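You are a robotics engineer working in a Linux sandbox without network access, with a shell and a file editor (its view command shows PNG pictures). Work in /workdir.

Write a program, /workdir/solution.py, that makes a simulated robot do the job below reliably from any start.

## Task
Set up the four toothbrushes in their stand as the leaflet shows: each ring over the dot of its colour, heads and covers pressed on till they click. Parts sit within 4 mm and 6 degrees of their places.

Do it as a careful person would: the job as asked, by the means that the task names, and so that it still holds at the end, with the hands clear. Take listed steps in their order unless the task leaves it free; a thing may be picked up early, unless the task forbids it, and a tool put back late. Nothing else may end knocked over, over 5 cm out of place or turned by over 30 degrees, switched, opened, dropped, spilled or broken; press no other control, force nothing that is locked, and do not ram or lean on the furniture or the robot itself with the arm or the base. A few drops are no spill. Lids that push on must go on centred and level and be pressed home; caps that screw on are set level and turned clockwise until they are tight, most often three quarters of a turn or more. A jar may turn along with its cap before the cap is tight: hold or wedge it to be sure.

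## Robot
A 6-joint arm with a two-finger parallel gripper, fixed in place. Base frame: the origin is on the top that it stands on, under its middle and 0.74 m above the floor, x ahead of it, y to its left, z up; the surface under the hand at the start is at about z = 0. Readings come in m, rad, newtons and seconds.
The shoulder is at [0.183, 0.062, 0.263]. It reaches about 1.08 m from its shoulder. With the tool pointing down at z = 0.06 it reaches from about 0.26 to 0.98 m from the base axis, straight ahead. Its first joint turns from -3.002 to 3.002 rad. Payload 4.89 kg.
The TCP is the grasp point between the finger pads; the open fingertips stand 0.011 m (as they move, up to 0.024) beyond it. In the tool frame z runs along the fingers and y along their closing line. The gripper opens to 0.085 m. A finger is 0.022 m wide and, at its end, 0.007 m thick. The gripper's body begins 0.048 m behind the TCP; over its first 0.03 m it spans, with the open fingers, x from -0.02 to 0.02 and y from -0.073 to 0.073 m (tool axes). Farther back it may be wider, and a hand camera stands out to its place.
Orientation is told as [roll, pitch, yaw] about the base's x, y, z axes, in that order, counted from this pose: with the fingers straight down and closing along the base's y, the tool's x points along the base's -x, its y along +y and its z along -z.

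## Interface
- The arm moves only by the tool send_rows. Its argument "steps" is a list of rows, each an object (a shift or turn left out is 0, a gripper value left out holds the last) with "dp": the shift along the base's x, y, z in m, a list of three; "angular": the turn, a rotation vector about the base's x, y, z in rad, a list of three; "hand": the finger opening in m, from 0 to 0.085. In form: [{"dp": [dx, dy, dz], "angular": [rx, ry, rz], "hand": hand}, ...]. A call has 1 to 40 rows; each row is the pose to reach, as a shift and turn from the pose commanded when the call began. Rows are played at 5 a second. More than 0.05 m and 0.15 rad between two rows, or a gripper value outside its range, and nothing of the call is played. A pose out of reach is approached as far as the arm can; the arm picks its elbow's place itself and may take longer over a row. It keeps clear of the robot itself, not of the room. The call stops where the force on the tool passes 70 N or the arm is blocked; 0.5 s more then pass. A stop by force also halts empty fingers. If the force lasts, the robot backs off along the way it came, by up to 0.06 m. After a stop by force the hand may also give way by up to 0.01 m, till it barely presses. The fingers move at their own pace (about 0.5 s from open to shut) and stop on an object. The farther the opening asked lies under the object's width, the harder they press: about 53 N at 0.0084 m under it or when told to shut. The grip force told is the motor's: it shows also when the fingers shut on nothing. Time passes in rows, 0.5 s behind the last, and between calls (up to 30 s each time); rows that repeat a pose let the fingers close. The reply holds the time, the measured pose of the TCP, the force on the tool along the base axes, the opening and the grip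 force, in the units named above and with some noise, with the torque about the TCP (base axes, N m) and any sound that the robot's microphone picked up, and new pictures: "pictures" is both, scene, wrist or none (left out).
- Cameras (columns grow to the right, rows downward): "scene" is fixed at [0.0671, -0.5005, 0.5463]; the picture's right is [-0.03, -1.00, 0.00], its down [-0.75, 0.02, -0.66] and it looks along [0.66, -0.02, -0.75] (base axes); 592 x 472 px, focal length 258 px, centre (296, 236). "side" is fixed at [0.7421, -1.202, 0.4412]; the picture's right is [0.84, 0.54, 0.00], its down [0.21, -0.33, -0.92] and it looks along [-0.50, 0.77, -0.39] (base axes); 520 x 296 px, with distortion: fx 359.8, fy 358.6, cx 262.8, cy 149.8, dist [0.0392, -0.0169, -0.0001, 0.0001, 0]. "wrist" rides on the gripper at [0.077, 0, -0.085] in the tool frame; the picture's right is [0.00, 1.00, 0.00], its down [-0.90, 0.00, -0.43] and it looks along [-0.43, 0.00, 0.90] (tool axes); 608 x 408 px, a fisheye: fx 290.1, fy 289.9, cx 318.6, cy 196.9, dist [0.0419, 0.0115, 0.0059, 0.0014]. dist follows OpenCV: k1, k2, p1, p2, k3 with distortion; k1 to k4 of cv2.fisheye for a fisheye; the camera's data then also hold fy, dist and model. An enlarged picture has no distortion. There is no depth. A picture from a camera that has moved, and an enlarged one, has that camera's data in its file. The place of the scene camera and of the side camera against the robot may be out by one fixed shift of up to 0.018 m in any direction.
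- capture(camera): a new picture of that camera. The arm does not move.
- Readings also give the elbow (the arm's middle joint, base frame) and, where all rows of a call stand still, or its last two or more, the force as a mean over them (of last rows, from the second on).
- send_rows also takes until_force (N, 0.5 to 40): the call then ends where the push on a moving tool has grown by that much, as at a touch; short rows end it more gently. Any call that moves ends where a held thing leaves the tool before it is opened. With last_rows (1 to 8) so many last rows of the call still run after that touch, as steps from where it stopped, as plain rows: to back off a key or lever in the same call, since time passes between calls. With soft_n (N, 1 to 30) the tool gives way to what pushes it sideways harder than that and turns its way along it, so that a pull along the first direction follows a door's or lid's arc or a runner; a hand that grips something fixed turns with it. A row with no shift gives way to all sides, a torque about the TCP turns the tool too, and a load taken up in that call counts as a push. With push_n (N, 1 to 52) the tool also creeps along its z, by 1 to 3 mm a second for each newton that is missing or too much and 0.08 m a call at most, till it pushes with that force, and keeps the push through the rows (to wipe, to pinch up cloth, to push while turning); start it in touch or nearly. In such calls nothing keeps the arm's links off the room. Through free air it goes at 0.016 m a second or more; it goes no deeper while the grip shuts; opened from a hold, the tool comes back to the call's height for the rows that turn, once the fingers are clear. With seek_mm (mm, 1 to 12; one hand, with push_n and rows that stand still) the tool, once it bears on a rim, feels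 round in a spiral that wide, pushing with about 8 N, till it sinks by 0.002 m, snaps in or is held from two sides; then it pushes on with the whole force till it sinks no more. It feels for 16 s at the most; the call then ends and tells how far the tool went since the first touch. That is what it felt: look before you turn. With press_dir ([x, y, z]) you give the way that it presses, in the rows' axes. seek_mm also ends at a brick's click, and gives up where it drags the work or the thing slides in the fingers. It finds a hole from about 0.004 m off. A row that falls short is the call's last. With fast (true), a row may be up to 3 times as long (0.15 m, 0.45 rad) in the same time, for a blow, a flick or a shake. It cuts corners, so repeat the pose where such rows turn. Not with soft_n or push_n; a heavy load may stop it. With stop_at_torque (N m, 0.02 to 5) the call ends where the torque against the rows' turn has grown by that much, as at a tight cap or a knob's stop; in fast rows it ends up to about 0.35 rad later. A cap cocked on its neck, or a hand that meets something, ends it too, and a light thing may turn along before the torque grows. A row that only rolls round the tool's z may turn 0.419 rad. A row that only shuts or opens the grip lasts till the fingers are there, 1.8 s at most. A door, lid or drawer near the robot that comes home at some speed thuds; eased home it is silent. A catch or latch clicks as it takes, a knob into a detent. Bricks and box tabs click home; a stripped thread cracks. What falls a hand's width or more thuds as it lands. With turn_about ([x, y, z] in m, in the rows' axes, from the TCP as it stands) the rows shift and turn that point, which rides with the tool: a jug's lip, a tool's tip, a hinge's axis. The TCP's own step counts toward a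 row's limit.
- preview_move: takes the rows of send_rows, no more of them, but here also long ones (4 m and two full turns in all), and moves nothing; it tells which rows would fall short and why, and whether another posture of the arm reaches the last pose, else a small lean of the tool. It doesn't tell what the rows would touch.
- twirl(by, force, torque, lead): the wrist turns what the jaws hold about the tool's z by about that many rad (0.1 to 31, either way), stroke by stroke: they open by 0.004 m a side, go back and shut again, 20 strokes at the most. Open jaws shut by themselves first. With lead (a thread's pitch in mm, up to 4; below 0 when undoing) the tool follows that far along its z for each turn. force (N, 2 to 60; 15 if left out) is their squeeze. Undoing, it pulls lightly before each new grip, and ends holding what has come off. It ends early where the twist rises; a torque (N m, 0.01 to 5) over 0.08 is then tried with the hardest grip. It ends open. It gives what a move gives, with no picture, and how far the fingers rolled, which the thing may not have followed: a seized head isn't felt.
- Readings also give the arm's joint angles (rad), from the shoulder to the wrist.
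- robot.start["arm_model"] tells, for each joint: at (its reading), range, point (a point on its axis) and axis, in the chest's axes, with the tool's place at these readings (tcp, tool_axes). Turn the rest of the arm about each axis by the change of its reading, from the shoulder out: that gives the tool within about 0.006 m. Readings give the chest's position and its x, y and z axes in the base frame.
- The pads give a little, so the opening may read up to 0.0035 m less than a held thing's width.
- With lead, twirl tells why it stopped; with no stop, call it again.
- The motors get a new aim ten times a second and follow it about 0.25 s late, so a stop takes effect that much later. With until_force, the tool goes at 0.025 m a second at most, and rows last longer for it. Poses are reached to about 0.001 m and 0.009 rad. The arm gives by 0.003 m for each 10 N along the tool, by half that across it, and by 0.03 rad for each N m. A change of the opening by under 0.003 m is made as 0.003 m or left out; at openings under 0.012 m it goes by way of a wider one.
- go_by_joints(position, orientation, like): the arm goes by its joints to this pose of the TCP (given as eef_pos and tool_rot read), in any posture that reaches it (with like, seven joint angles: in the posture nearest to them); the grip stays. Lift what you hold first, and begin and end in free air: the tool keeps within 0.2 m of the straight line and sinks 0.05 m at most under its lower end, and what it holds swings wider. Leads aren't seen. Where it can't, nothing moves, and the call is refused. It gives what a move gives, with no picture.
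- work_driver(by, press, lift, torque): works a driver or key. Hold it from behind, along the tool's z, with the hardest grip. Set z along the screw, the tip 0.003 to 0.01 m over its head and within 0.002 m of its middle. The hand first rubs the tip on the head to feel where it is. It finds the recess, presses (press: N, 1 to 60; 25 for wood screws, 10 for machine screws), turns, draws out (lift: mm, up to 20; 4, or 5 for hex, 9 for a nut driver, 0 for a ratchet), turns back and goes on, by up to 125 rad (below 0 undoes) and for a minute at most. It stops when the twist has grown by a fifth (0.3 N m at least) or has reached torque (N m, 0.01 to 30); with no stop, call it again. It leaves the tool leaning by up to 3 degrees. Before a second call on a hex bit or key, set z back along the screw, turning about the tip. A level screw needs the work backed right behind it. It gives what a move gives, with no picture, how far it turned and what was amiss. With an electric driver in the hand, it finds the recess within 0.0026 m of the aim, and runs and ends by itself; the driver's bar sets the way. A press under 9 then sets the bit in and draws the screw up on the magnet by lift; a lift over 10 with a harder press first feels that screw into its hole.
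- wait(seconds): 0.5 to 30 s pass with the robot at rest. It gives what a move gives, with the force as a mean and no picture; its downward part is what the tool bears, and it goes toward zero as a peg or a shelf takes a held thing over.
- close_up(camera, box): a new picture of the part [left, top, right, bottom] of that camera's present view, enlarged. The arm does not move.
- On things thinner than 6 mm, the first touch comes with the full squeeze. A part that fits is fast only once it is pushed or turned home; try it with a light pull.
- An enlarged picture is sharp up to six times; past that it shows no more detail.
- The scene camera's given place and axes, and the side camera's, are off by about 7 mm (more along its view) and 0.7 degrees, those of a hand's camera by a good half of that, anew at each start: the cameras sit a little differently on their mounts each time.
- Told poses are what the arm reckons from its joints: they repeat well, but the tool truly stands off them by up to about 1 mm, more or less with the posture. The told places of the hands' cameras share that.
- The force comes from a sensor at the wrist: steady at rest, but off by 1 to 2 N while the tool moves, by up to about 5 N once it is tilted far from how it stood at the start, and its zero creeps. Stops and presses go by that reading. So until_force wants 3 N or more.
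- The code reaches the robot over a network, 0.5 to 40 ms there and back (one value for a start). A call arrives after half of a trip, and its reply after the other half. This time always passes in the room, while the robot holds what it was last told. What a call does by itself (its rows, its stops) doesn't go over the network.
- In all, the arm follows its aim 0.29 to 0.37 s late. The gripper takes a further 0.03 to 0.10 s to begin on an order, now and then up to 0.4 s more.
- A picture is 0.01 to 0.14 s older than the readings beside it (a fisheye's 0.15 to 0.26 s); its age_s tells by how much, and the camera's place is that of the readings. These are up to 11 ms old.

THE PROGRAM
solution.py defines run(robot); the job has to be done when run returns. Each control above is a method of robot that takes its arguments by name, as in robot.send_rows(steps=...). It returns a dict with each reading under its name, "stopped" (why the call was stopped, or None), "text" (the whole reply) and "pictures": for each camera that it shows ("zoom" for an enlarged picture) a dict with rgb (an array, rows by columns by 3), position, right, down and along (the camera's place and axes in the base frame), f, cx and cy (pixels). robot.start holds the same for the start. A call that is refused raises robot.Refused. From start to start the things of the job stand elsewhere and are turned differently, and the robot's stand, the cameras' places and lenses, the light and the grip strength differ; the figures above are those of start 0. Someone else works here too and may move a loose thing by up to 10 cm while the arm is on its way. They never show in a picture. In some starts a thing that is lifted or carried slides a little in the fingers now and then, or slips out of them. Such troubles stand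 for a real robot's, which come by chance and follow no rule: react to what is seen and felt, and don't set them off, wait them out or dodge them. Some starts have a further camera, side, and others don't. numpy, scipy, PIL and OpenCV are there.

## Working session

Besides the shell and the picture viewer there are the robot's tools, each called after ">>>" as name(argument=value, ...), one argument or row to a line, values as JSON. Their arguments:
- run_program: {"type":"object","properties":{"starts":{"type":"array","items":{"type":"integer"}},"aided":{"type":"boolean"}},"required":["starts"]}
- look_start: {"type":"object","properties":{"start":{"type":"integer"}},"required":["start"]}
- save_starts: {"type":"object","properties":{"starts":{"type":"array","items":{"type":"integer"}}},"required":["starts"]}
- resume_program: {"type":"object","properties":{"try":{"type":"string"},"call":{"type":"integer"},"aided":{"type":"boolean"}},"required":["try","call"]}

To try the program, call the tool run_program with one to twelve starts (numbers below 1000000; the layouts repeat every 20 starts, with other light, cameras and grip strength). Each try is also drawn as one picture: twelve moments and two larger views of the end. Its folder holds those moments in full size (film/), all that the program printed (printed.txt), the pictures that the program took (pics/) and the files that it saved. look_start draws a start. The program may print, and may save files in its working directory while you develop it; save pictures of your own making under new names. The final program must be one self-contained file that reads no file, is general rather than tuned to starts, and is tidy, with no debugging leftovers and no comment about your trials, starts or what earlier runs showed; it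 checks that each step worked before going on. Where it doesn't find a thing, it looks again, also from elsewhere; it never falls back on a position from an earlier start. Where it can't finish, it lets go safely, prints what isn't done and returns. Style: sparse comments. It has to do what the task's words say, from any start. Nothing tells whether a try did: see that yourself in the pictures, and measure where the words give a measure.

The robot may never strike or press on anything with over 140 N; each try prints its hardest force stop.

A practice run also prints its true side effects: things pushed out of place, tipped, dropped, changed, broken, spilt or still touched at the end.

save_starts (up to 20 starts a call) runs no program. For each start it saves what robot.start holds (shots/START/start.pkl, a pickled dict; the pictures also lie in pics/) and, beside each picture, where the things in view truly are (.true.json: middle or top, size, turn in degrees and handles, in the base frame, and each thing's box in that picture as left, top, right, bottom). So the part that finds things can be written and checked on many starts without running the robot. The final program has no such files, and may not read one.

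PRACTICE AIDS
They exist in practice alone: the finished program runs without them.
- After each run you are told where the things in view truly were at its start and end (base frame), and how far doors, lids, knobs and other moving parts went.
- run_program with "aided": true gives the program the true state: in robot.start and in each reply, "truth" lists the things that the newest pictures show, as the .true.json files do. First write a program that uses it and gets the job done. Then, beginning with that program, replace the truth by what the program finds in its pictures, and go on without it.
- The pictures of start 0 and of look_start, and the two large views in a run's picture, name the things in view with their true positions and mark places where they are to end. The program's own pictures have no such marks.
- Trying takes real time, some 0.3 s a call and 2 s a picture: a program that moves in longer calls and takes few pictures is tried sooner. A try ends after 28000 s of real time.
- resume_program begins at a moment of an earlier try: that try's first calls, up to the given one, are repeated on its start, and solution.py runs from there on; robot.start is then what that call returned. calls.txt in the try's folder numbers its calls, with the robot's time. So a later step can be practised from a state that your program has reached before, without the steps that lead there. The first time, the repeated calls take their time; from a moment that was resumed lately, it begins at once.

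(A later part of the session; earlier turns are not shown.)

```bash
cd /workdir; cat src/h_job.py | sed -n 1,520p
```

```text
# ---------------------------------------------------------------- what is known of the table

@dataclass(frozen=True)
class Kind:
    """How a part is held, put on and told in a picture. Lengths are in m."""
    width: float
    opening: float
    squeeze: float
    low: float  # the pads may bear from this height over its foot
    high: float  # to this one
    seat: float  # where its foot ends, over the handle's foot
    gate: float  # where its foot passes the way in
    slack: float  # it goes freely till it is this far over its seat
    tiers: tuple  # radius and top of each part of its hull
    good_fit: float  # shares of its outline that lie on edges
    least_fit: float
    lying_fit: float
    faced: bool = False
    clicks: bool = False
    bias: float = 0.0
    sway: float = 0.003


KINDS = {
    'handle': Kind(width=0.0267, opening=0.037, squeeze=0.018, low=0.086, high=0.112, seat=0.0, gate=0.028,
                   slack=-0.004, tiers=((0.0136, 0.113), (0.0102, 0.118), (0.0055, 0.147)),
                   good_fit=0.52, least_fit=0.34, lying_fit=0.46, faced=True),
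    'ring': Kind(width=0.0184, opening=0.028, squeeze=0.012, low=0.0012, high=0.009, seat=0.118, gate=0.127,
                 slack=-0.004, tiers=((0.0094, 0.009),), good_fit=0.58, least_fit=0.5, lying_fit=0.2),
    'head': Kind(width=0.013, opening=0.024, squeeze=0.0, low=0.008, high=0.023, seat=0.127, gate=0.147,
                 slack=0.014, tiers=((0.009, 0.066),), good_fit=0.52, least_fit=0.4, lying_fit=0.36,
                 faced=True, clicks=True, sway=0.015),
    'cover': Kind(width=0.0255, opening=0.040, squeeze=0.017, low=0.052, high=0.084, seat=0.112, gate=0.193,
                  slack=0.009, tiers=((0.013, 0.086),), good_fit=0.4, least_fit=0.26, lying_fit=0.3,
                  clicks=True, bias=0.0015),
}
STEPS = list(KINDS)


class Part:
    """`pose` is where the part was last seen, `place` the hole that it stands in or over."""

    def __init__(self, name, pose, colour=None):
        self.name, self.pose, self.colour = name, pose, colour
        self.kind, self.shape = KINDS[name], SHAPES[name]
        self.place, self.fast, self.lost, self.face_unseen = None, False, False, name == 'handle'
        self.tries, self.bumps = 10, []

    @property
    def lying(self):
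        return self.pose.tilt > 20 * DEG

    @property
    def middle(self):
        return self.pose.at(self.shape.length / 2)

    @property
    def way_out(self):
        """The shift that takes the fingers from their grip to clear above the part."""
        return max(0.04, self.shape.length - self.kind.low + 0.014) * (Z if self.lying else self.pose.R[:, 2])

    def faced(self, pose, view):
        """The pose, for a handle turned to where the view shows its button."""
        turned = see_button(pose, view) if self.name == 'handle' else None
        self.face_unseen &= turned is None
        return turned or pose

    def shyness(self, tool):
        """What speaks against a grip near those in which the hand met something."""
        return sum(30 * np.exp(-(apart(tool, bump) / 0.025) ** 2) for bump in self.bumps)

    def lose(self):
        self.lost, self.face_unseen = True, self.name == 'handle'

    def blocks(self):
        if not self.lying:
            return [post(self.pose.at(top / 2), radius + top / 2 * self.pose.tilt, self.pose.p[2] + top)
                    for radius, top in self.kind.tiers]
        top = max(self.pose.p[2], self.pose.at(self.shape.length)[2]) + self.shape.radius
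        return [Block(upright(self.middle, self.pose.heading), (self.shape.length / 2, self.shape.radius), MM, top)]

    def box(self, pose=None, margin=0.0):
        r, length = self.shape.radius + margin, self.shape.length
        return (pose or self.pose)(list(itertools.product((-r, r), (-r, r), (-margin / 2, length + margin / 2))))


class Table:
    """The things on the table. The robot's hand and what it holds are the Job's business."""

    def __init__(self):
        self.stand, self.dots = None, None
        self.trays, self.fixtures, self.parts = [], [], []
        self.held = None

    def resting(self, but=None):
        return [part for part in self.parts if not part.lost and part is not self.held and part is not but]

    def member(self, name, place):
        return next((part for part in self.parts if part.name == name and part.place == place), None)

    def is_on(self, name, place):
        part = self.member(name, place)
        return bool(part) and not part.lost and part is not self.held and part.fast == part.kind.clicks

    def is_ready(self, name, place):
        return all(self.is_on(earlier, place) for earlier in STEPS[:STEPS.index(name)])

    def home(self, part, place):
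        return self.stand @ upright(HOLES[place] + Z * part.kind.seat)

    def is_over(self, part, place):
        return np.linalg.norm((part.pose.p - self.home(part, place).p)[:2]) < 0.02

    def floors(self):
        stand = [Block(self.stand, STAND_HALF, 0.01, STAND.length)] if self.stand else []
        return stand + [Block(tray, TRAY_HALF, 0.014, TRAY_FLOOR) for tray in self.trays]

    def floor(self, points):
        return np.max([block.top * (block.beside(points) < 0) for block in self.floors()], 0)

    def blocks(self, but=None):
        found = self.floors() + self.fixtures + [block for part in self.resting(but) for block in part.blocks()]
        found += [Block(tray, TRAY_HALF, 0.014, TRAY_RIM, TRAY_WALL) for tray in self.trays]
        if self.trays:
            found += [post(self.trays[0](slot), 0.017, CUP_TOP) for slot in BACK_ROW]
            found += [post(self.trays[1](slot), 0.003, 0.02) for slot in FRONT_ROW]
        return found

    def fence(self, trays, otherwise):
        """Until their contents are known, trays count as tall. The leaflet stands behind them."""
        places = np.array([tray.p for tray in trays] or [otherwise])
        back = places[:, 0].min() - TRAY_HALF[0] - 0.13
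        self.fixtures = [Block(upright((back - 0.3, places[:, 1].mean(), 0)), (0.3, 0.7), 0.01, 0.295)]
        self.fixtures += [Block(tray, TRAY_HALF + 0.02, 0.01, 0.155) for tray in trays]

    def furnish(self, handles, heads):
        """Notes the two trays, the parts in their slots, and the tub at the end of the row."""
        self.trays = [handles, heads]
        self.fence(self.trays, handles.p)
        outward = np.sign(handles.inverse()(heads.p)[1]) * -Y
        self.fixtures[1:] = [Block(handles @ upright(outward * 0.29 - X * 0.1), (0.16, 0.13), 0.01, 0.1)]
        self.parts = [Part(name, tray @ upright(slot)) for name, tray, row in
                      (('handle', handles, BACK_ROW), ('head', heads, FRONT_ROW), ('cover', heads, BACK_ROW))
                      for slot in row]
        for colour in self.dots:
            self.parts.append(Part('ring', handles @ upright(0.06 * X), colour))
            self.parts[-1].lose()

    def move(self, poses):
        """The stand and the trays are now at these poses; what stood in them has gone along."""
        for part in self.resting():
            for block, pose in zip(self.floors(), poses):
                if block.beside(part.pose.p) < 0:
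                    part.pose = pose @ block.place.inverse() @ part.pose
                    break
        self.stand, *self.trays = poses

    def walls(self, part):
        """What stands up from the floor near the part."""
        return [block for block in self.blocks(part)
                if block.beside(part.middle) < 0.3 and block.top > self.floor(part.middle) + MM]

    def low_room(self, tools, part, opening):
        """The clearance of the hand at each of the tool poses, close over the floor by the part."""
        hand, walls = hand_points(opening), self.walls(part)
        points, body = np.array([tool(hand) for tool in tools]), hand[:, 2] < -0.04
        above = points[..., 2] - self.floor(points)
        room = np.minimum(clearance(points[:, ~body], walls), clearance(points[:, body], walls) - 0.008)
        return np.where((above.min(1) < MM) | (above[:, body].min(1) < 0.01), 0, room)

    def room(self, tools, part, pose):
        """The clearance of the open hand at each of the tool poses, taken round the standing part at that pose."""
        near = [block for block in self.blocks(part) if block.top > pose.p[2] + part.kind.low - MM
                and block.beside(pose.p) < 0.2
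                and (block.beside(pose.p) > 0 or block.top > pose.at(part.kind.high)[2])]
        hand = hand_points(part.kind.opening)
        return clearance(np.array([tool(hand) for tool in tools]), near)

    def free_spots(self, near):
        """Bare places on the top, along the row of trays, the best first."""
        a, b = (tray.p for tray in self.trays)
        spots = combine(a + (b - a) * np.linspace(-0.1, 1.1, 19)[:, None], np.arange(-0.06, 0.19, 0.03)[:, None] * X)
        room = np.min([block.beside(spots) for block in self.blocks()], 0)
        order = np.argsort(0.05 * np.linalg.norm(spots - near, axis=1) - np.minimum(room, 0.08))
        return spots[order][room[order] > 0.03]


# ---------------------------------------------------------------- moving about and looking

class Scout(Table):
    def __init__(self, robot):
        super().__init__()
        self.robot, self.arm, self.in_hand = robot, Arm(robot), None

    def hull(self):
        hand = hand_points(self.arm.opening)
        return np.vstack([hand, body_points(self.held.shape, self.in_hand)]) if self.held else hand

    def others(self, but=None):
        """What may hide a thing from the camera."""
        held = [(self.held.shape, self.arm.tool @ self.in_hand)] if self.held else []
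        return held + [(part.shape, part.pose) for part in self.resting(but)]

    def route(self, goal, joints):
        """Poses from here to the goal, high enough over all that is known, turning where the arm has room."""
        arm = self.arm
        start, end = tool_angles(arm.tool.R), tool_angles(goal.R)
        swing = joints[0] - joints[5] - arm.joints[0] + arm.joints[5]
        end[0] = start[0] + swing + wrap(end[0] - start[0] - swing)
        sweep = np.abs(end - start).sum()
        hub = (arm.tool.p + goal.p) / 2
        if sweep > 0.4:
            out = (hub - arm.pivots[0]) * (1, 1, 0)
            hub = hub - out + unit(out) * np.clip(np.linalg.norm(out), 0.42, 0.7)
        line = np.vstack([np.linspace(arm.tool.p, hub, 50, endpoint=False), np.linspace(hub, goal.p, 51)])
        radius = np.linalg.norm((line[1:] - arm.pivots[0])[:, :2], axis=1)
        turns = np.clip(np.minimum(radius - 0.36, 0.76 - radius), 1e-3, 0.04)
        turns /= turns.sum()
        effort = np.maximum(np.linalg.norm(np.diff(line, axis=0), axis=1) / 0.04, turns * sweep / 0.135) + 1e-6
        table = np.c_[line, start + np.r_[0, np.cumsum(turns)][:, None] * (end - start)]
        rows = interp1d(np.r_[0, np.cumsum(effort)], table.T, fill_value='extrapolate')(
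            np.linspace(0, effort.sum(), int(effort.sum()) + 2)).T
        poses, hull = [Pose(row[:3], tool_axes(*row[3:])) for row in rows], self.hull()
        rise = rise_needed(np.array([pose(hull) for pose in poses]), self.blocks(), 0.018)
        heights = rows[:, 2] + np.maximum(rise + (0.02 if self.held else 0.011), 0)
        needed = np.pad(np.where(rise > -0.03, heights, 0), 2, 'edge')
        heights = np.maximum(heights, np.lib.stride_tricks.sliding_window_view(needed, 5).max(1))
        heights = np.minimum(np.maximum.accumulate(heights), np.maximum.accumulate(heights[::-1])[::-1])
        poses = [Pose([*pose.p[:2], z], pose.R) for pose, z in zip(poses, heights)]
        return poses[:1] * (2 if heights[0] > arm.tool.p[2] + 0.002 else 0) + poses[1:] + [poses[-1], goal]

    def travel(self, goal):
        arm, joints = self.arm, self.arm.solve(goal)
        if apart(goal, arm.tool) < 0.006 and arm.follow([goal], hold=0):
            return
        for attempt in range(0 if joints is None else 3):
            if attempt == 2 and self.stand:
                arm.unwind(self.stand.p)
            if arm.follow(self.route(goal, joints), step=0.045, hold=1):
                return
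        raise Trouble('the arm could not get there')

    def go_up(self):
        """Straight up, over anything that may stand where it is not known to."""
        rise = 0.215 - self.arm.tool(self.hull())[:, 2].min()
        if rise > 0:
            self.arm.follow([self.arm.tool.shifted(Z * rise)], hold=0)

    def look_at(self, point, distance, yaw, lean=15 * DEG):
        """Points the wrist camera at the place, from as near that direction as the arm allows."""
        if not self.held:
            self.arm.opening = 0.085
        choices = itertools.product(np.arange(-6, 6) * np.pi / 6, (0, -0.4, 0.3, -0.7), (0, 0.05, 0.12))
        hull, blocks = self.hull(), self.blocks()
        for off, tip, back in sorted(choices, key=lambda c: abs(c[0]) + 3 * abs(c[1]) + 20 * c[2]):
            axes = tool_axes(yaw + off, lean + tip)
            eye = Pose((0, 0, 0), axes) @ self.arm.eye_in_tool
            goal = Pose(point - (distance + back) * eye.R @ unit(np.array([0, -0.15, 1])) - eye.p, axes)
            if clearance(goal(hull), blocks) > 0.015 and self.arm.reaches(goal):
                return self.travel(goal)
        raise Trouble('the arm could not look there')

    def overview(self, point, yaw=0.0, enlarged=None):
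        """A picture from over the place or, where the arm cannot get there, from where it is."""
        with suppress(Trouble):
            self.look_at(point, 0.32, yaw)
        return self.arm.picture(enlarged)

    def fixed_views(self):
        return [View(self.robot.capture(camera=name)['pictures'][name])
                for name in ('scene', 'side') if name in self.robot.start['pictures']]

    def guesses(self, shape):
        """Rough places of the stand or the trays: first from the start's picture, then from new ones."""
        for _, pose in find_slabs(View(self.robot.start['pictures']['scene']), shape, 1 if shape is STAND else 2):
            yield pose
        for views in (lambda: [self.arm.picture()], self.fixed_views):
            found = sorted((slab for view in views() for slab in find_slabs(view, shape, 3)), key=lambda s: -s[0])
            yield from (pose for merit, pose in found if merit > 0.45 and self.arm.within_reach(pose.p))

    def survey(self):
        scene = View(self.robot.start['pictures']['scene'])
        for tries_left in (2, 1, 0):
            self.fence([pose for _, pose in find_slabs(scene, TRAY, 2)], self.robot.start['eef_pos'])
            try:
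                self.find_stand()
                self.calibrate()
                self.furnish(*self.find_trays())
                return self.find_rings()
            except Trouble:
                self.go_up()
                if not tries_left:
                    raise

    def find_stand(self):
        for guess in self.guesses(STAND):
            view = self.overview(guess.at(STAND.length), self.arm.easy_yaw(guess.p))
            fits = [fit_dots(start, view, 0.024, 6 * DEG) for start in [guess] + [s for _, s in find_slabs(view, STAND, 1)]]
            pose, share = max(fits, key=lambda fit: fit[1])
            pose, dots = read_dots(pose, view)
            if share > 0.45 and dots:
                self.stand, self.dots = upright(pose.p * (1, 1, 0), pose.yaw), dots
                return
        raise Trouble('the stand was not found')

    def calibrate(self):
        """Looks at the stand's dots from several sides to learn how the wrist camera really sits."""
        arm, sightings = self.arm, []
        middle = arm.easy_yaw(self.stand.p)
        for off, lean, distance in ((0, 0, 0.2), (100, 5, 0.24), (50, 40, 0.26), (-50, -15, 0.29), (-110, 20, 0.26)):
            self.look_at(self.stand.at(STAND.length), distance, middle + off * DEG, lean * DEG)
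            view = arm.picture(self.stand(DOTS.reshape(-1, 3) * (1.5, 1.25, 1)))
            pose, share = fit_dots(self.stand, view, 0.02, 3 * DEG)
            if share < 0.5:
                raise Trouble('the stand did not stay in place')
            sightings.append((view, view.project(pose(DOTS.reshape(-1, 3)))))
            arm.mount, self.stand = calibrate(sightings, self.stand)

    def fit_slab(self, shape, guess, view):
        """The stand or a tray at or near the guess, or None."""
        starts = [pose.spun(np.pi * (np.cos(pose.yaw - guess.yaw) < 0)).shifted(Z * guess.p[2])
                  for _, pose in find_slabs(view, shape, 2) if np.linalg.norm(pose.p - guess.p) < 0.14]
        pose, share = max((fit_level(shape, start, view, 0.02, 4.5 * DEG) for start in [guess] + starts),
                          key=lambda fit: fit[1])
        return pose if share > 0.25 else None

    def find_trays(self):
        found = {}
        for guess in self.guesses(TRAY):
            if any(np.linalg.norm(guess.p - tray.p) < 0.12 for tray in found.values()):
                continue
            tray = self.fit_slab(TRAY, guess, self.overview(guess.p))
            if not tray:
                continue
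            view = self.arm.picture(tray(np.vstack(TRAY.lines)))
            tray, _ = fit_level(TRAY, tray, view, 0.003, 1.2 * DEG, step=0.5 * MM)
            scores = [(sum(search(SHAPES[name], [side @ upright(slot)], lattice(2 * MM, MM), [view], MM)[1] for slot in row),
                       name, side) for name, row in (('handle', BACK_ROW), ('head', FRONT_ROW))
                      for side in (tray, tray.spun(np.pi))]
            _, name, side = max(scores, key=lambda score: score[0])
            found[name] = side
            if len(found) == 2:
                return found['handle'], found['head']
        raise Trouble('the two trays were not found')

    def review(self):
        """Looks whether the stand, a tray or a loose ring has been moved."""
        poses = []
        for shape, old in zip((STAND, TRAY, TRAY), (self.stand, *self.trays)):
            new = self.fit_slab(shape, old, self.overview(old.at(shape.length)))
            poses.append(new if new and apart(new, old) > 0.004 else old)
        self.move(poses)
        self.find_rings()

    def find_rings(self):
        """Finds the rings that lie on or near the handles' tray."""
        middle = self.trays[0](0.06 * X)
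        rings = [part for part in self.parts if part.name == 'ring' and part.place is None and part is not self.held
                 and np.linalg.norm((part.pose.p - middle)[:2]) < 0.16]
        for ring in rings:
            ring.lost = True
        views = self.loose_things(middle, 0.16) if rings else []
        for ring in rings:
            for pose in self.candidates(ring, views, middle, lying=False)[:1]:
                ring.pose, ring.lost = pose, False

    def is_open(self, point):
        """Whether the point is on the open top round the trays."""
        ahead, aside, _ = point - (self.trays[0].p + self.trays[1].p) / 2
        fenced = any(block.beside(point) < 0 for block in self.fixtures)
        return ahead < 0.4 and abs(aside) < 0.7 and self.arm.within_reach(point) and not fenced

    def loose_things(self, middle, reach):
        """Two views of the place, in which the fingers and what is accounted for do not count."""
        views = []
        for side in sorted((1, -1), key=lambda side: side * (middle - self.arm.tool.p)[1]):
            view = self.overview(middle + side * 0.07 * Y, enlarged=middle + lattice(reach, reach))
            hand = hand_points(view.opening)
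            for finger in (1, -1):
                view.overlook(view.tool(hand[(finger * hand[:, 1] > 0.03) & (hand[:, 2] > -0.06) & (hand[:, 0] < 0.03)]))
            for part in self.resting():
                view.overlook(body_points(part.shape, part.pose))
            for dot in self.stand(np.vstack([DOTS, SIDE_DOTS]).reshape(-1, 3)):
                view.overlook(dot + lattice(3 * MM, 3 * MM, np.eye(3)))
            for tray, (outer, inner) in itertools.product(self.trays, zip(TRAY.lines[:4], TRAY.lines[4:])):
                view.overlook(tray(np.vstack([outer, inner])))
            views.append(view)
        return views

    def candidates(self, part, views, middle, lying):
        """Poses in which the pictures may show the part, standing or lying, the likeliest first."""
        shape = STEM if part.name == 'head' else part.shape
        if part.name == 'ring':
            spots = [blob for view in views for blob in ring_blobs(view, middle, 0.2, self.dots[part.colour])]
            reach, step = 0.012, MM
        else:
            spots, reach, step = middle + lattice(0.1, 0.05), 0.025, (2 if lying else 1) * MM
        poses = [upright((0, 0, 0), yaw) @ laid(shape) for yaw in np.arange(40) * 4.5 * DEG] if lying else [Pose()]
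        found = []
        for spot in np.reshape(spots, (-1, 3)) * (1, 1, 0):
            shifts = lattice(reach, step)
            shifts[:, 2] = self.floor(spot + shifts)
            found.append(search(shape, [pose.shifted(spot) for pose in poses], shifts, views, 0.6 * step))
        fits = [refine(shape, pose, views, (0.01, 0.01, 1e-4, 0.003, 0.003, 0.1 if lying else 1e-4))
                for pose, _ in sorted(found, key=lambda fit: -fit[1])[:5]]
        fits.sort(key=lambda fit: -fit[1])
        return [pose for pose, share in fits if share > 0.2 and self.is_open(pose.at(shape.length / 2))]

    def search_for(self, part, place):
        """Looks for a lost part: on the brush, where it was, and then farther and farther round."""
        last = part.pose
        self.go_up()
        if self.is_over(part, place):
            if self.examine(part, self.home(part, place), place):
                return
        elif self.examine(part, upright([*last.p[:2], self.floor(last.p)], last.yaw)):
            return
        spots = [spot for spot in last.p * (1, 1, 0) + lattice(0.8, 0.2) if self.is_open(spot)]
        for spot in sorted(spots, key=lambda spot: np.linalg.norm(spot - last.p)):
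            views = self.loose_things(spot, 0.14)
            for lying in (False, True):
                if any(self.examine(part, pose) for pose in self.candidates(part, views, spot, lying)[:2]):
                    return
        part.pose, part.place, part.fast = last, None, False
        raise Missing('it was not found')

    def examine(self, part, pose, place=None):
        """Looks from two sides whether the lost part is at that pose."""
        part.pose, part.place, part.lost = pose, place, False
        with suppress(Trouble):
            if self.locate_lying(part) if part.lying else all(self.locate(part, side) for side in (0.5, -1.2)):
                part.fast = part.fast and place is not None
                return True
        part.lose()
        self.go_up()
        return False

    def locate(self, part, yaw=None):
        """Looks closely at a standing part, from here or from that side; corrects its pose if it is there."""
        if yaw is not None:
            with suppress(Trouble):
                self.look_at(part.middle, 0.22, yaw, -10 * DEG)
        view = self.arm.picture(part.box(margin=0.008))
        others, start, fits = self.others(part), upright(part.pose.p, part.pose.yaw), []
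        shifts, sway = lattice(8 * MM, 0.7 * MM), part.kind.sway
        spread = [0.01, 0.01, 1e-4, sway, sway, 0.3 if part.kind.faced else 1e-4]
        if part.place is not None and part.name != 'handle':
            start.p[:2] = self.member('handle', part.place).pose.p[:2]
            shifts = combine(lattice(1.4 * MM, 0.7 * MM), lattice(9 * MM, MM, [Z]))
            spread[:3] = 0.0005, 0.0005, 0.01
        trials = [([start], shifts, spread, 1.0)]
        if part.name == 'head':
            trials.append(([start.spun(a) for a in np.arange(-180, 180, 8) * DEG], shifts, spread, 1.0))
        if part.place is None and part.name != 'ring':
            trials.append(([start.swung(start.p, lean) for lean in lattice(12 * DEG, 1.5 * DEG)],
                           lattice(4 * MM, 0.7 * MM), [*spread[:3], 0.03, 0.03, spread[5]], 0.8))
        for poses, shifts, spread, trust in trials:
            pose, _ = search(part.shape, poses, shifts, [view], 0.5 * MM, others)
            pose, share = refine(part.shape, best_spin(part.shape, pose, [view], 16 * DEG), [view], spread,
                                 Pose(start.p, pose.R), others=others)
            fits.append((pose, share * trust))
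            if share > part.kind.good_fit:
                break
        pose, share = max(fits, key=lambda fit: fit[1])
        if share < part.kind.least_fit or part.colour and ring_colour(pose, view, self.dots) != part.colour:
            return False
        pose = part.faced(pose, view)
        part.pose = pose if pose.tilt > 2 * DEG else upright(pose.p, pose.yaw)
        return True

    def locate_lying(self, part):
        views = []
        for side in (1, -1):
            self.look_at(part.middle, 0.24, part.pose.heading + side * 1.0, -10 * DEG)
            views.append(self.arm.picture(part.box(margin=0.02)))
        pose, share = fit_lying(part.shape, part.pose, views, self.others(part))
        if share < part.kind.lying_fit or part.colour and ring_colour(pose, views[0], self.dots) != part.colour:
            return False
        part.pose = pose
        return True

    def confirm(self, part):
        """Makes sure that the part is where it should be, if need be from another side."""
        yaw = tool_angles(self.arm.tool.R)[0]
        if not (self.locate_lying(part) if part.lying else self.locate(part) or self.locate(part, yaw + 1)):
            part.lose()
            raise Trouble('it is not where it was')
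        self.find_face(part)

    def find_face(self, part):
        """Looks at a standing handle from side after side till its button has shown."""
        for side in (0, 2, -2, 1, -1, 3):
            if part.face_unseen and not part.lying:
                self.locate(part, part.pose.yaw + np.pi + side)


# ---------------------------------------------------------------- the job

class Job(Scout):
    def __init__(self, robot):
        super().__init__(robot)
        self.faults = {}

    # taking a part

    def plan_grip(self, part, goal):
        """The best way to hold a standing part, as the tool's pose in the part's frame."""
        kind, tip = part.kind, finger_tip(part.kind.width)
        line = np.linspace(kind.low, kind.high, 12)[:, None] * Z
        grips, costs = [], []
        for azimuth, lean, offset in itertools.product(np.arange(24) * 15 * DEG, np.radians([0, 12, -12, 22, -22, 32, -32]),
                                                       np.arange(-12, 13, 3) * MM):
            axes = tool_axes(azimuth, lean)
            end = turn(Z * azimuth)[:, 0] * offset + Z * (kind.low + 0.011 * abs(np.sin(lean)))
            grip = Pose(end - axes[:, 2] * tip, axes)
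            x, _, z = grip.inverse()(line).T
            touch = (np.abs(x) < 0.0085) & (z < tip + 1e-6) & (z > tip - 0.036)
            on_button = part.name == 'handle' and abs(np.sin(azimuth)) > 0.75
```

```bash
cd /workdir; cat src/h_job.py | sed -n 520,980p
```

```text
            on_button = part.name == 'handle' and abs(np.sin(azimuth)) > 0.75
            if touch.mean() > 0.55 and not on_button:
                grips.append(grip)
                costs.append(abs(lean) * 6 + 4 * (1 - touch.mean()) + 250 * abs(x[touch].mean())
                             + (2 if kind.faced else 0.3) * np.cos(azimuth) + part.shyness(part.pose @ grip))
        room = self.room([part.pose @ grip for grip in grips], part, part.pose)
        if kind.faced:
            room = np.minimum(room, self.room([goal @ grip for grip in grips], part, goal))
        for i in np.argsort(np.array(costs) + (np.maximum(0.008 - room, 0) / 0.0025) ** 2):
            tool = part.pose @ grips[i]
            there = [goal.shifted(Z * z) @ grips[i] for z in (0, 0.06)] if kind.faced else []
            if room[i] > 0.5 * MM and self.arm.reaches(*there, tool.shifted(part.way_out), tool):
                return grips[i]
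        raise HemmedIn('there is no way to take hold of it')

    def hover(self, part, tool):
        self.arm.opening = part.kind.opening
        self.travel(tool.shifted(part.way_out))

    def grasp(self, part, tool):
        arm = self.arm
        self.hover(part, tool)
        if not arm.follow([tool], step=0.005, hold=1, until_force=5):
            part.bumps.append(tool)
            raise Trouble('the fingers met something on the way down')
        arm.grip(part.kind.squeeze)
        if abs(arm.width - part.kind.width) > 0.003:
            arm.grip(part.kind.opening)
            raise Trouble('the fingers did not close on it')
        self.held, self.in_hand = part, arm.tool.inverse() @ part.pose
        self.in_hand.p[1] = 0

    def pick(self, part, goal):
        for _ in range(3):
            grip, before = self.plan_grip(part, goal), part.pose
            self.hover(part, part.pose @ grip)
            self.confirm(part)
            if apart(part.pose, before) < 0.003:
                break
        self.grasp(part, part.pose @ grip)

    def see_held(self, view):
        """Measures how the part now sits in the fingers; tells by how much it has moved, if that shows."""
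        part, tool = self.held, self.arm.tool
        before = tool @ self.in_hand
        frame = np.array([np.cross(tool.R[:, 1], before.R[:, 2]), tool.R[:, 1], before.R[:, 2]]).T
        spread = (0.002, 0.001, 0.002, 0.01, 0.02, 0.2 if part.kind.faced else 1e-4)
        across = lattice(1.5 * MM, 0.5 * MM, frame.T[1:2])
        fits = []
        for tilt, reach, slide in ((0, 2, 0), (0, 4, 14), *((tilt, 3, 8) for tilt in (3, -3, 7, -7, 12, -12))):
            shifts = combine(across, lattice(reach * MM, 0.6 * MM, frame.T[:1]), lattice(slide * MM, 2 * MM, frame.T[2:]))
            pose, _ = search(part.shape, [before.swung(tool.at(0.012), tool.R[:, 1] * tilt * DEG)], shifts, [view], 0.5 * MM)
            fits.append(refine(part.shape, best_spin(part.shape, pose, [view], 48 * DEG), [view], spread, frame=frame))
            if fits[-1][1] > part.kind.good_fit:
                break
        pose, share = max(fits, key=lambda fit: fit[1])
        if share < part.kind.least_fit:
            return None
        pose = part.faced(pose, view)
        self.in_hand = tool.inverse() @ pose
        return apart(pose, before)

    def release(self):
        arm, part, held = self.arm, self.held, self.arm.tool @ self.in_hand
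        part.pose, part.face_unseen, self.held = held, part.name == 'handle', None
        if not part.lying:
            part.pose = upright(held.p, held.yaw)
            if part.place is None:
                part.pose.p[2] = self.floor(held.p)
            elif part.fast or not part.kind.clicks:
                part.pose.p[2] = self.home(part, part.place).p[2]
        arm.grip(part.kind.opening)
        arm.follow([arm.tool.shifted(part.way_out)], step=0.02, hold=1)

    # standing up what has fallen

    def links_clear(self, tool):
        """Whether the arm can lean the tool like that with its wrist clear of everything."""
        joints = self.arm.solve(tool)
        if joints is None or not self.arm.reaches(tool.shifted(0.2 * Z), tool):
            return False
        pivots = self.arm.chain(joints)[2]
        links = np.linspace(pivots[2:5], pivots[3:6], 8).reshape(-1, 3)
        return links[:, 2].min() > 0.07 and clearance(links, self.blocks()) > 0.058

    def plan_rescue(self, part):
        """A grip on a lying part, and whether it leaves the hand over the top once the part is upright."""
        kind, pose, tip = part.kind, part.pose, finger_tip(part.kind.width)
        hand, closed = hand_points(kind.opening), hand_points(kind.width)
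        heights = np.linspace(min(0.01, kind.high / 3), min(0.075, kind.high - MM), 7)
        tools, costs, stands = [], [], []
        for lean, roll, side, height, depth in itertools.product(
                np.radians([-40, -20, 0, 12, 22, 30, 38, 46, 56]), np.radians([0, 12, -12, 24, -24]), (1, -1),
                heights, np.minimum([0.011, 0.007, 0.004], part.shape.radius - 2 * MM)):
            level = tool_axes(pose.heading + np.pi * (side < 0), side * lean)
            axes = turn(pose.R[:, 2] * roll) @ level
            corner = pose.at(height) + depth * unit(axes[:, 2] - axes[:, 2] @ pose.R[:, 2] * pose.R[:, 2])
            tools.append(Pose(corner - axes @ (-np.sign(side * lean) * 0.011, 0, tip), axes))
            drop = max(0.0, 2 * MM - pose.inverse()(tools[-1](closed))[:, 2].min())
            stands.append(lean > 0.3 and drop < 0.012)
            costs.append(2 * abs(roll) + abs(lean - 0.7) - 300 * depth + 20 * abs(height - part.shape.length / 2)
                         + (drop / MM if stands[-1] else 25) + part.shyness(tools[-1]))
        points = np.array([(pose.inverse() @ tool)(hand) for tool in tools])
        room = np.minimum(self.low_room(tools, part, kind.opening), clearance(points, Part(part.name, Pose()).blocks()))
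        for i in np.argsort(costs + (np.maximum(0.005 - room, 0) / 0.0015) ** 2):
            if room[i] > 0.5 * MM and self.links_clear(tools[i]):
                return tools[i], stands[i]
        raise HemmedIn('there is no way to take hold of it')

    def stand_up(self, part):
        """Where the hand has no room to stand a lying part up at once, it first lays it down elsewhere."""
        for _ in range(3):
            tool, stands = self.plan_rescue(part)
            self.go_up()
            self.travel(tool.shifted(0.2 * Z))
            self.grasp(part, tool)
            self.park(stands)
            if stands:
                return
            self.confirm(part)
        raise Trouble('it could not be stood up')

    def plan_drag(self, part):
        """A pose in which the shut fingertips bear on the part, and a stroke that draws it into the open."""
        hull, walls = body_points(part.shape, part.pose), self.walls(part)

        def crowding(bearing):
            path = hull + np.linspace(0.004, 0.02, 5)[:, None, None] * turn(Z * bearing)[:, 0]
            gaps = np.min([wall.beside(path) for wall in walls], 0, initial=0.015)
            return -(gaps.mean() + gaps.min(1).mean()) / MM

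        crowdings = {bearing: crowding(bearing) for bearing in np.arange(16) * np.pi / 8}
        crests = [part.pose.at(part.shape.length)]
        if part.lying:
            crests = [part.pose.at(part.kind.high * t) + Z * part.shape.radius for t in (0.2, 0.55, 0.9)]
        tilts, tools, strokes, costs = np.radians([0, 14, -14, 28, -28]), [], [], []
        for bearing, quarter, lean, roll, crest, lead in itertools.product(
                sorted(crowdings, key=crowdings.get)[:5], range(4), tilts, tilts, crests, (0.6, 0, -0.6)):
            way, axes = turn(Z * bearing)[:, 0], tool_axes(bearing + quarter * np.pi / 2, lean, roll)
            half = 0.007 if quarter % 2 else 0.011
            tools.append(Pose(crest - lead * half * way - finger_tip(0) * axes[:, 2], axes))
            strokes.append(way * (2 * half * (1 + lead) if part.lying else 0.025))
            costs.append(crowdings[bearing] + 8 * (abs(lean) + abs(roll)) - 200 * strokes[-1] @ way + abs(lead)
                         + part.shyness(tools[-1]))
        ends = [tool.shifted(stroke) for tool, stroke in zip(tools, strokes)]
        room = np.minimum(self.low_room(tools, part, 0), self.low_room(ends, part, 0))
        for i in np.argsort(costs + (np.maximum(0.005 - room, 0) / 0.0015) ** 2):
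            if room[i] > MM and self.links_clear(tools[i]):
                return tools[i], strokes[i]
        raise Trouble('there is no way to get at it')

    def drag(self, part):
        """Draws a part that cannot be gripped away from what hems it in."""
        arm, lightly = self.arm, {'push_n': 4, 'press_dir': [0, 0, -1]}
        tool, stroke = self.plan_drag(part)
        part.bumps.append(tool)
        self.go_up()
        arm.opening = 0.0
        self.travel(tool.shifted(0.2 * Z))
        arm.follow([tool.shifted(0.06 * Z)], hold=0)
        if arm.follow([tool.shifted(0.008 * Z)], step=0.005, hold=0, until_force=5):
            arm.follow([arm.tool], hold=8, **lightly)
            arm.follow([arm.tool.shifted(stroke)], step=0.003, **lightly)
        part.pose = part.pose.shifted(stroke)
        part.lose()

    def parking(self, spot, yaw, stands):
        """The tool's pose that has the held part standing or lying on the spot."""
        part, fingers = self.held, self.in_hand.R[2]
        rest = Pose() if stands else laid(part.shape).spun(-np.arctan2(fingers[1], fingers[0]))
        tool = upright(spot, yaw) @ rest @ self.in_hand.inverse()
        return tool.shifted(Z * max(0.0, MM - tool(hand_points(part.kind.width))[:, 2].min()))

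    def park(self, stands=True):
        """Puts the held part on a bare spot and lets go of it."""
        arm, part = self.arm, self.held
        self.go_up()
        hull = np.vstack([hand_points(part.kind.opening), body_points(part.shape, self.in_hand)])
        blocks = self.blocks()
        yaws = sorted(np.arange(12) * np.pi / 6, key=lambda a: apart(self.parking(X, a, stands), Pose(X, arm.tool.R)))
        for spot, yaw in itertools.product(self.free_spots(arm.tool.p), yaws):
            tool = self.parking(spot, yaw, stands)
            if clearance(tool(hull), blocks) > 0.015 and self.links_clear(tool):
                break
        else:
            raise Trouble('there is no room to put it down')
        self.travel(tool.shifted(0.2 * Z))
        arm.follow([tool.shifted(0.03 * Z)])
        if stands:
            self.see_held(arm.picture(part.box(arm.tool @ self.in_hand)))
            tool = self.parking(spot, (arm.tool @ self.in_hand).yaw, stands)
        arm.follow([tool.shifted(0.012 * Z)])
        arm.follow([tool.shifted(-0.004 * Z)], step=0.002, until_force=3)
        part.place = None
        self.release()
        self.go_up()

    # putting a part on

    def best_turn(self, part, goal):
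        """How far the goal must turn for the hand's sake; a round part goes on with the camera in front."""
        spins = np.arange(-18, 18) * 10 * DEG
        tools = [goal.spun(a) @ self.in_hand.inverse() for a in spins]
        room = self.room(tools, part, goal)
        if part.kind.faced:
            costs = np.abs(spins) + 10 * (room < 2 * MM)
        else:
            facing = np.cos([tool_angles(tool.R)[0] - self.stand.yaw for tool in tools])
            costs = (np.maximum(0.012 - room, 0) / 0.003) ** 2 + facing
        for i in np.argsort(costs):
            if self.arm.reaches(tools[i].shifted(Z * (part.kind.gate - part.kind.seat + 0.03)), tools[i]):
                return spins[i]
        raise Trouble('its place is out of reach')

    def see_target(self, part, place, view):
        """Where the part's way in truly is, as a shift from where it should be."""
        if part.name == 'handle':
            pose, share = fit_level(STAND, self.stand, view, 0.006, 1.5 * DEG, self.others())
            if share < 0.4:
                raise Trouble('the stand is not where it was')
            return (pose(HOLES[place]) - self.stand(HOLES[place])) * (1, 1, 0)
        below = self.member('head' if part.name == 'cover' else 'handle', place)
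        others, start = self.others(below), self.home(below, place)
        start = upright([*below.pose.p[:2], start.p[2]], below.pose.yaw)
        pose, _ = search(below.shape, [start], lattice(4 * MM, 0.5 * MM), [view], 0.4 * MM, others)
        spread = (0.002, 0.002, 1e-4, below.kind.sway, below.kind.sway, 0.05)
        pose, share = refine(below.shape, pose, [view], spread, others=others)
        if share < below.kind.least_fit:
            raise Trouble('the brush is not where it was')
        return (pose.at(part.kind.gate - below.kind.seat) - self.stand(HOLES[place])) * (1, 1, 0)

    def carry(self, part, place):
        """Brings the part over its place and measures both. Returns the pose that it is to take."""
        arm, kind, home = self.arm, part.kind, self.home(part, place)
        goal = home.spun(self.best_turn(part, home))
        for higher in (0, 0.006, 0.012, 0.003):
            self.travel(goal.shifted(Z * (kind.gate - kind.seat + 0.028 + higher)) @ self.in_hand.inverse())
            if arm.width < kind.width - 0.004:
                raise Dropped('it slipped out of the fingers')
            below = self.stand(DOTS[place]) if part.name == 'handle' else part.box(goal.shifted(-0.015 * Z))
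            view = arm.picture(np.vstack([part.box(arm.tool @ self.in_hand), below]))
            moved = self.see_held(view)
            off = self.see_target(part, place, view)
            if moved is not None and moved < 0.003:
                break
            if kind.faced:
                goal = home.spun(self.best_turn(part, home))
        return goal.shifted(off)

    def height(self, goal):
        return (self.arm.tool @ self.in_hand).p[2] - goal.p[2]

    def enter(self, part, goal):
        """Lowers the part through its way in; tells whether it went. A cover keeps off the bristles at first."""
        arm, kind = self.arm, part.kind
        bias = self.stand.R[:, 0] * kind.bias
        above = goal.shifted(bias + Z * (kind.gate - kind.seat + 2 * MM)) @ self.in_hand.inverse()
        arm.follow([above], step=0.02, hold=1)
        arm.settle(above, self.in_hand.p)
        free = arm.force[2]
        arm.shift(-6 * MM * Z)
        if arm.force[2] - free < 3:
            arm.follow([arm.tool.shifted(Z * (kind.slack - self.height(goal)) - bias)], step=0.003, hold=1, until_force=5)
            if self.height(goal) < max(kind.slack, -0.002) + 0.0045:
                return True
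        arm.follow([above], step=0.02, hold=0)
        return False

    def put(self, part, place):
        """Where the part meets an edge, the robot looks again and feels round for the way in."""
        circle = np.array([(np.cos(a), np.sin(a), 0) for a in np.arange(6) * np.pi / 3]) * MM
        part.place = None
        self.arm.follow([self.arm.tool.shifted(part.way_out)], step=0.015, hold=1)
        for offsets in ([0], [0, *circle], [0, *2 * circle]):
            goal = self.carry(part, place)
            if any(self.enter(part, goal.shifted(off)) for off in offsets):
                part.place = place
                return
        raise Trouble('it would not go in')

    def twist(self, angle):
        """Turns the held part about its axis, as far towards that angle as the hand can follow; tells how far."""
        part, held = self.held, self.arm.tool @ self.in_hand
        tools = [held.spun(a) @ self.in_hand.inverse() for a in np.linspace(0, angle, int(abs(angle) / 0.1) + 2)[1:]]
        free = [room > MM and self.arm.solve(tool) is not None for tool, room in zip(tools, self.room(tools, part, held))]
        tools = tools[:(free + [False]).index(False)]
        if tools:
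            self.arm.follow(tools, hold=1)
        return wrap((self.arm.tool @ self.in_hand).yaw - held.yaw)

    def face(self, part):
        """Turns the part on its place to face the front; tells whether it does."""
        for _ in range(3):
            self.see_held(self.arm.picture(part.box(self.arm.tool @ self.in_hand)))
            angle = wrap(self.stand.yaw - (self.arm.tool @ self.in_hand).yaw)
            if abs(angle) > DEG:
                self.twist(angle)
            if abs(angle) < 3 * DEG:
                return True
        return False

    def press(self, part):
        arm, home = self.arm, self.home(part, part.place)
        free, clicks = arm.force[2], arm.clicks
        while arm.force[2] - free < (10 if arm.clicks > clicks else 52) and self.height(home) > -0.007:
            arm.shift(-4 * MM * Z)
        part.fast = arm.clicks > clicks
        arm.send([Pose([*arm.aim.p[:2], arm.tool.p[2]], arm.aim.R)] * 2)

    def tamp(self, ring, place):
        """Pushes a ring that hangs askew on its handle down onto its seat."""
        arm, home = self.arm, self.member('handle', place).pose @ upright(Z * ring.kind.seat)
        arm.opening = 0.0145
        self.in_hand = Pose(Z * (ring.shape.length + finger_tip(arm.opening)), DOWN).inverse()
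        tool = home.spun(self.best_turn(ring, home)) @ self.in_hand.inverse()
        self.travel(tool.shifted(0.04 * Z))
        arm.follow([tool], step=0.002, hold=0, until_force=6)
        ring.lose()

    # checking

    def misturns(self, place):
        """How far the handle, and the head once it is fast, face away from the front."""
        parts = [self.member(name, place) for name in ('handle', 'head')]
        return [wrap(part.pose.yaw - self.stand.yaw) for part in parts if part and part.fast == part.kind.clicks]

    def check_handle(self, place, side=None):
        """Measures the handle anew; a head that is fast has turned with it."""
        handle, head = self.member('handle', place), self.member('head', place)
        before, handle.face_unseen = handle.pose.yaw, True
        self.locate(handle, side)
        self.find_face(handle)
        if head and head.fast:
            head.pose = head.pose.spun(handle.pose.yaw - before)
        for part in self.parts:
            if handle.face_unseen and part.place == place:
                part.lose()

    def sits_right(self, part):
        """Whether the part is home; the topmost part of a brush also answers for the way it faces."""
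        if part.place is None or not self.is_on(part.name, part.place):
            return False
        turns = self.misturns(part.place)
        straight = abs(np.mean(turns)) < 2.5 * DEG and np.abs(turns).max() < 5.5 * DEG
        covered = any(self.is_on(name, part.place) and KINDS[name].clicks for name in STEPS[STEPS.index(part.name) + 1:])
        home = np.linalg.norm(part.pose.p - self.home(part, part.place).p) < 3.5 * MM
        return covered or home and (straight or part.name == 'ring')

    # the whole

    def choose(self, name, place):
        """The part that is on that brush already, else a fallen one, else the nearest."""
        colour = list(self.dots)[place]
        free = [part for part in self.parts
                if part.name == name and part.place is None and part.colour in (None, colour) and part.tries > 0]
        return self.member(name, place) or min(free, default=None, key=lambda part: (
            not (part.lost or part.lying), np.linalg.norm(part.pose.p - self.stand.p)))

    def fit_on(self, part, place):
        if part.name == 'ring' and self.is_over(part, place):
            self.tamp(part, place)
        if part.lost:
            self.search_for(part, place)
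            if part.place is not None and (part.name == 'ring' or self.sits_right(part)):
                return
        elif part.lying:
            self.confirm(part)
        if part.lying:
            self.stand_up(part)
        self.pick(part, self.home(part, place))
        if part.fast:
            turned = self.twist(-np.mean(self.misturns(place)))
            for other in (self.member('handle', place), self.member('head', place)):
                other.pose = other.pose.spun(turned)
        else:
            if part.place is None:
                self.put(part, place)
            if (not part.kind.faced or self.face(part)) and part.kind.clicks:
                self.press(part)
        self.release()
        if part.name != 'handle':
            self.check_handle(place)
        self.confirm(part)

    def recover(self, part, place, trouble):
        """Leaves the hand empty and high, and looks what has changed."""
        if self.held and isinstance(trouble, Dropped):
            part.pose, self.held = self.arm.tool @ self.in_hand, None
            part.lose()
            self.arm.grip(part.kind.opening)
        elif self.held and part.place is not None:
            self.release()
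        elif isinstance(trouble, HemmedIn) and (part.lying or part.name == 'ring'):
            self.drag(part)
        self.go_up()
        self.review()
        if self.held:
            self.park()
        if part.name != 'handle' and self.is_on('handle', place):
            self.check_handle(place, self.stand.yaw + np.pi)

    def install(self, part, place):
        """Works on one part of one brush till it sits right or its tries are used up."""
        trouble = None
        while trouble or part.tries > 0 and self.is_ready(part.name, place) and not self.sits_right(part):
            try:
                if trouble:
                    self.recover(part, place, trouble)
                    trouble = None
                else:
                    part.tries -= 1
                    self.fit_on(part, place)
            except Trouble as error:
                part.tries -= 5 if isinstance(error, Missing) else bool(trouble)
                trouble = self.faults[part.name, place] = error
                if part.tries < -8:
                    raise

    def build(self, place, names):
        for name in names:
            if part := self.choose(name, place):
                self.install(part, place)

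    def work(self):
        """Each step of the leaflet is done on all four brushes, after a check of the steps before it."""
        self.survey()
        for step, place in itertools.product(range(len(STEPS)), range(4)):
            self.build(place, STEPS[:step + 1])
        for place in range(4):
            if self.is_on('handle', place):
                self.check_handle(place, self.stand.yaw + np.pi)
            self.build(place, STEPS)
        self.overview(self.stand.at(0.15))

    def give_up(self):
        """Sets down what the hand still holds, and lifts the hand."""
        with suppress(Trouble):
            if self.held:
                self.arm.follow([self.arm.tool.shifted(-self.arm.tool.p[2] * Z)], step=0.005, until_force=4)
                self.release()
        self.go_up()

    def report(self):
        for (place, colour), name in itertools.product(enumerate(self.dots or ()), STEPS):
            part = self.member(name, place)
            if not (part and self.sits_right(part)):
                otherwise = 'it does not sit right' if part else 'it was not put on'
                print(f'The {name} of the {colour} brush is not done: {self.faults.get((name, place), otherwise)}.')


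def run(robot):
    job = Job(robot)
    try:
        job.work()
    except Trouble as trouble:
        print(f'The job is not finished: {trouble}.')
        job.give_up()
    job.report()
```

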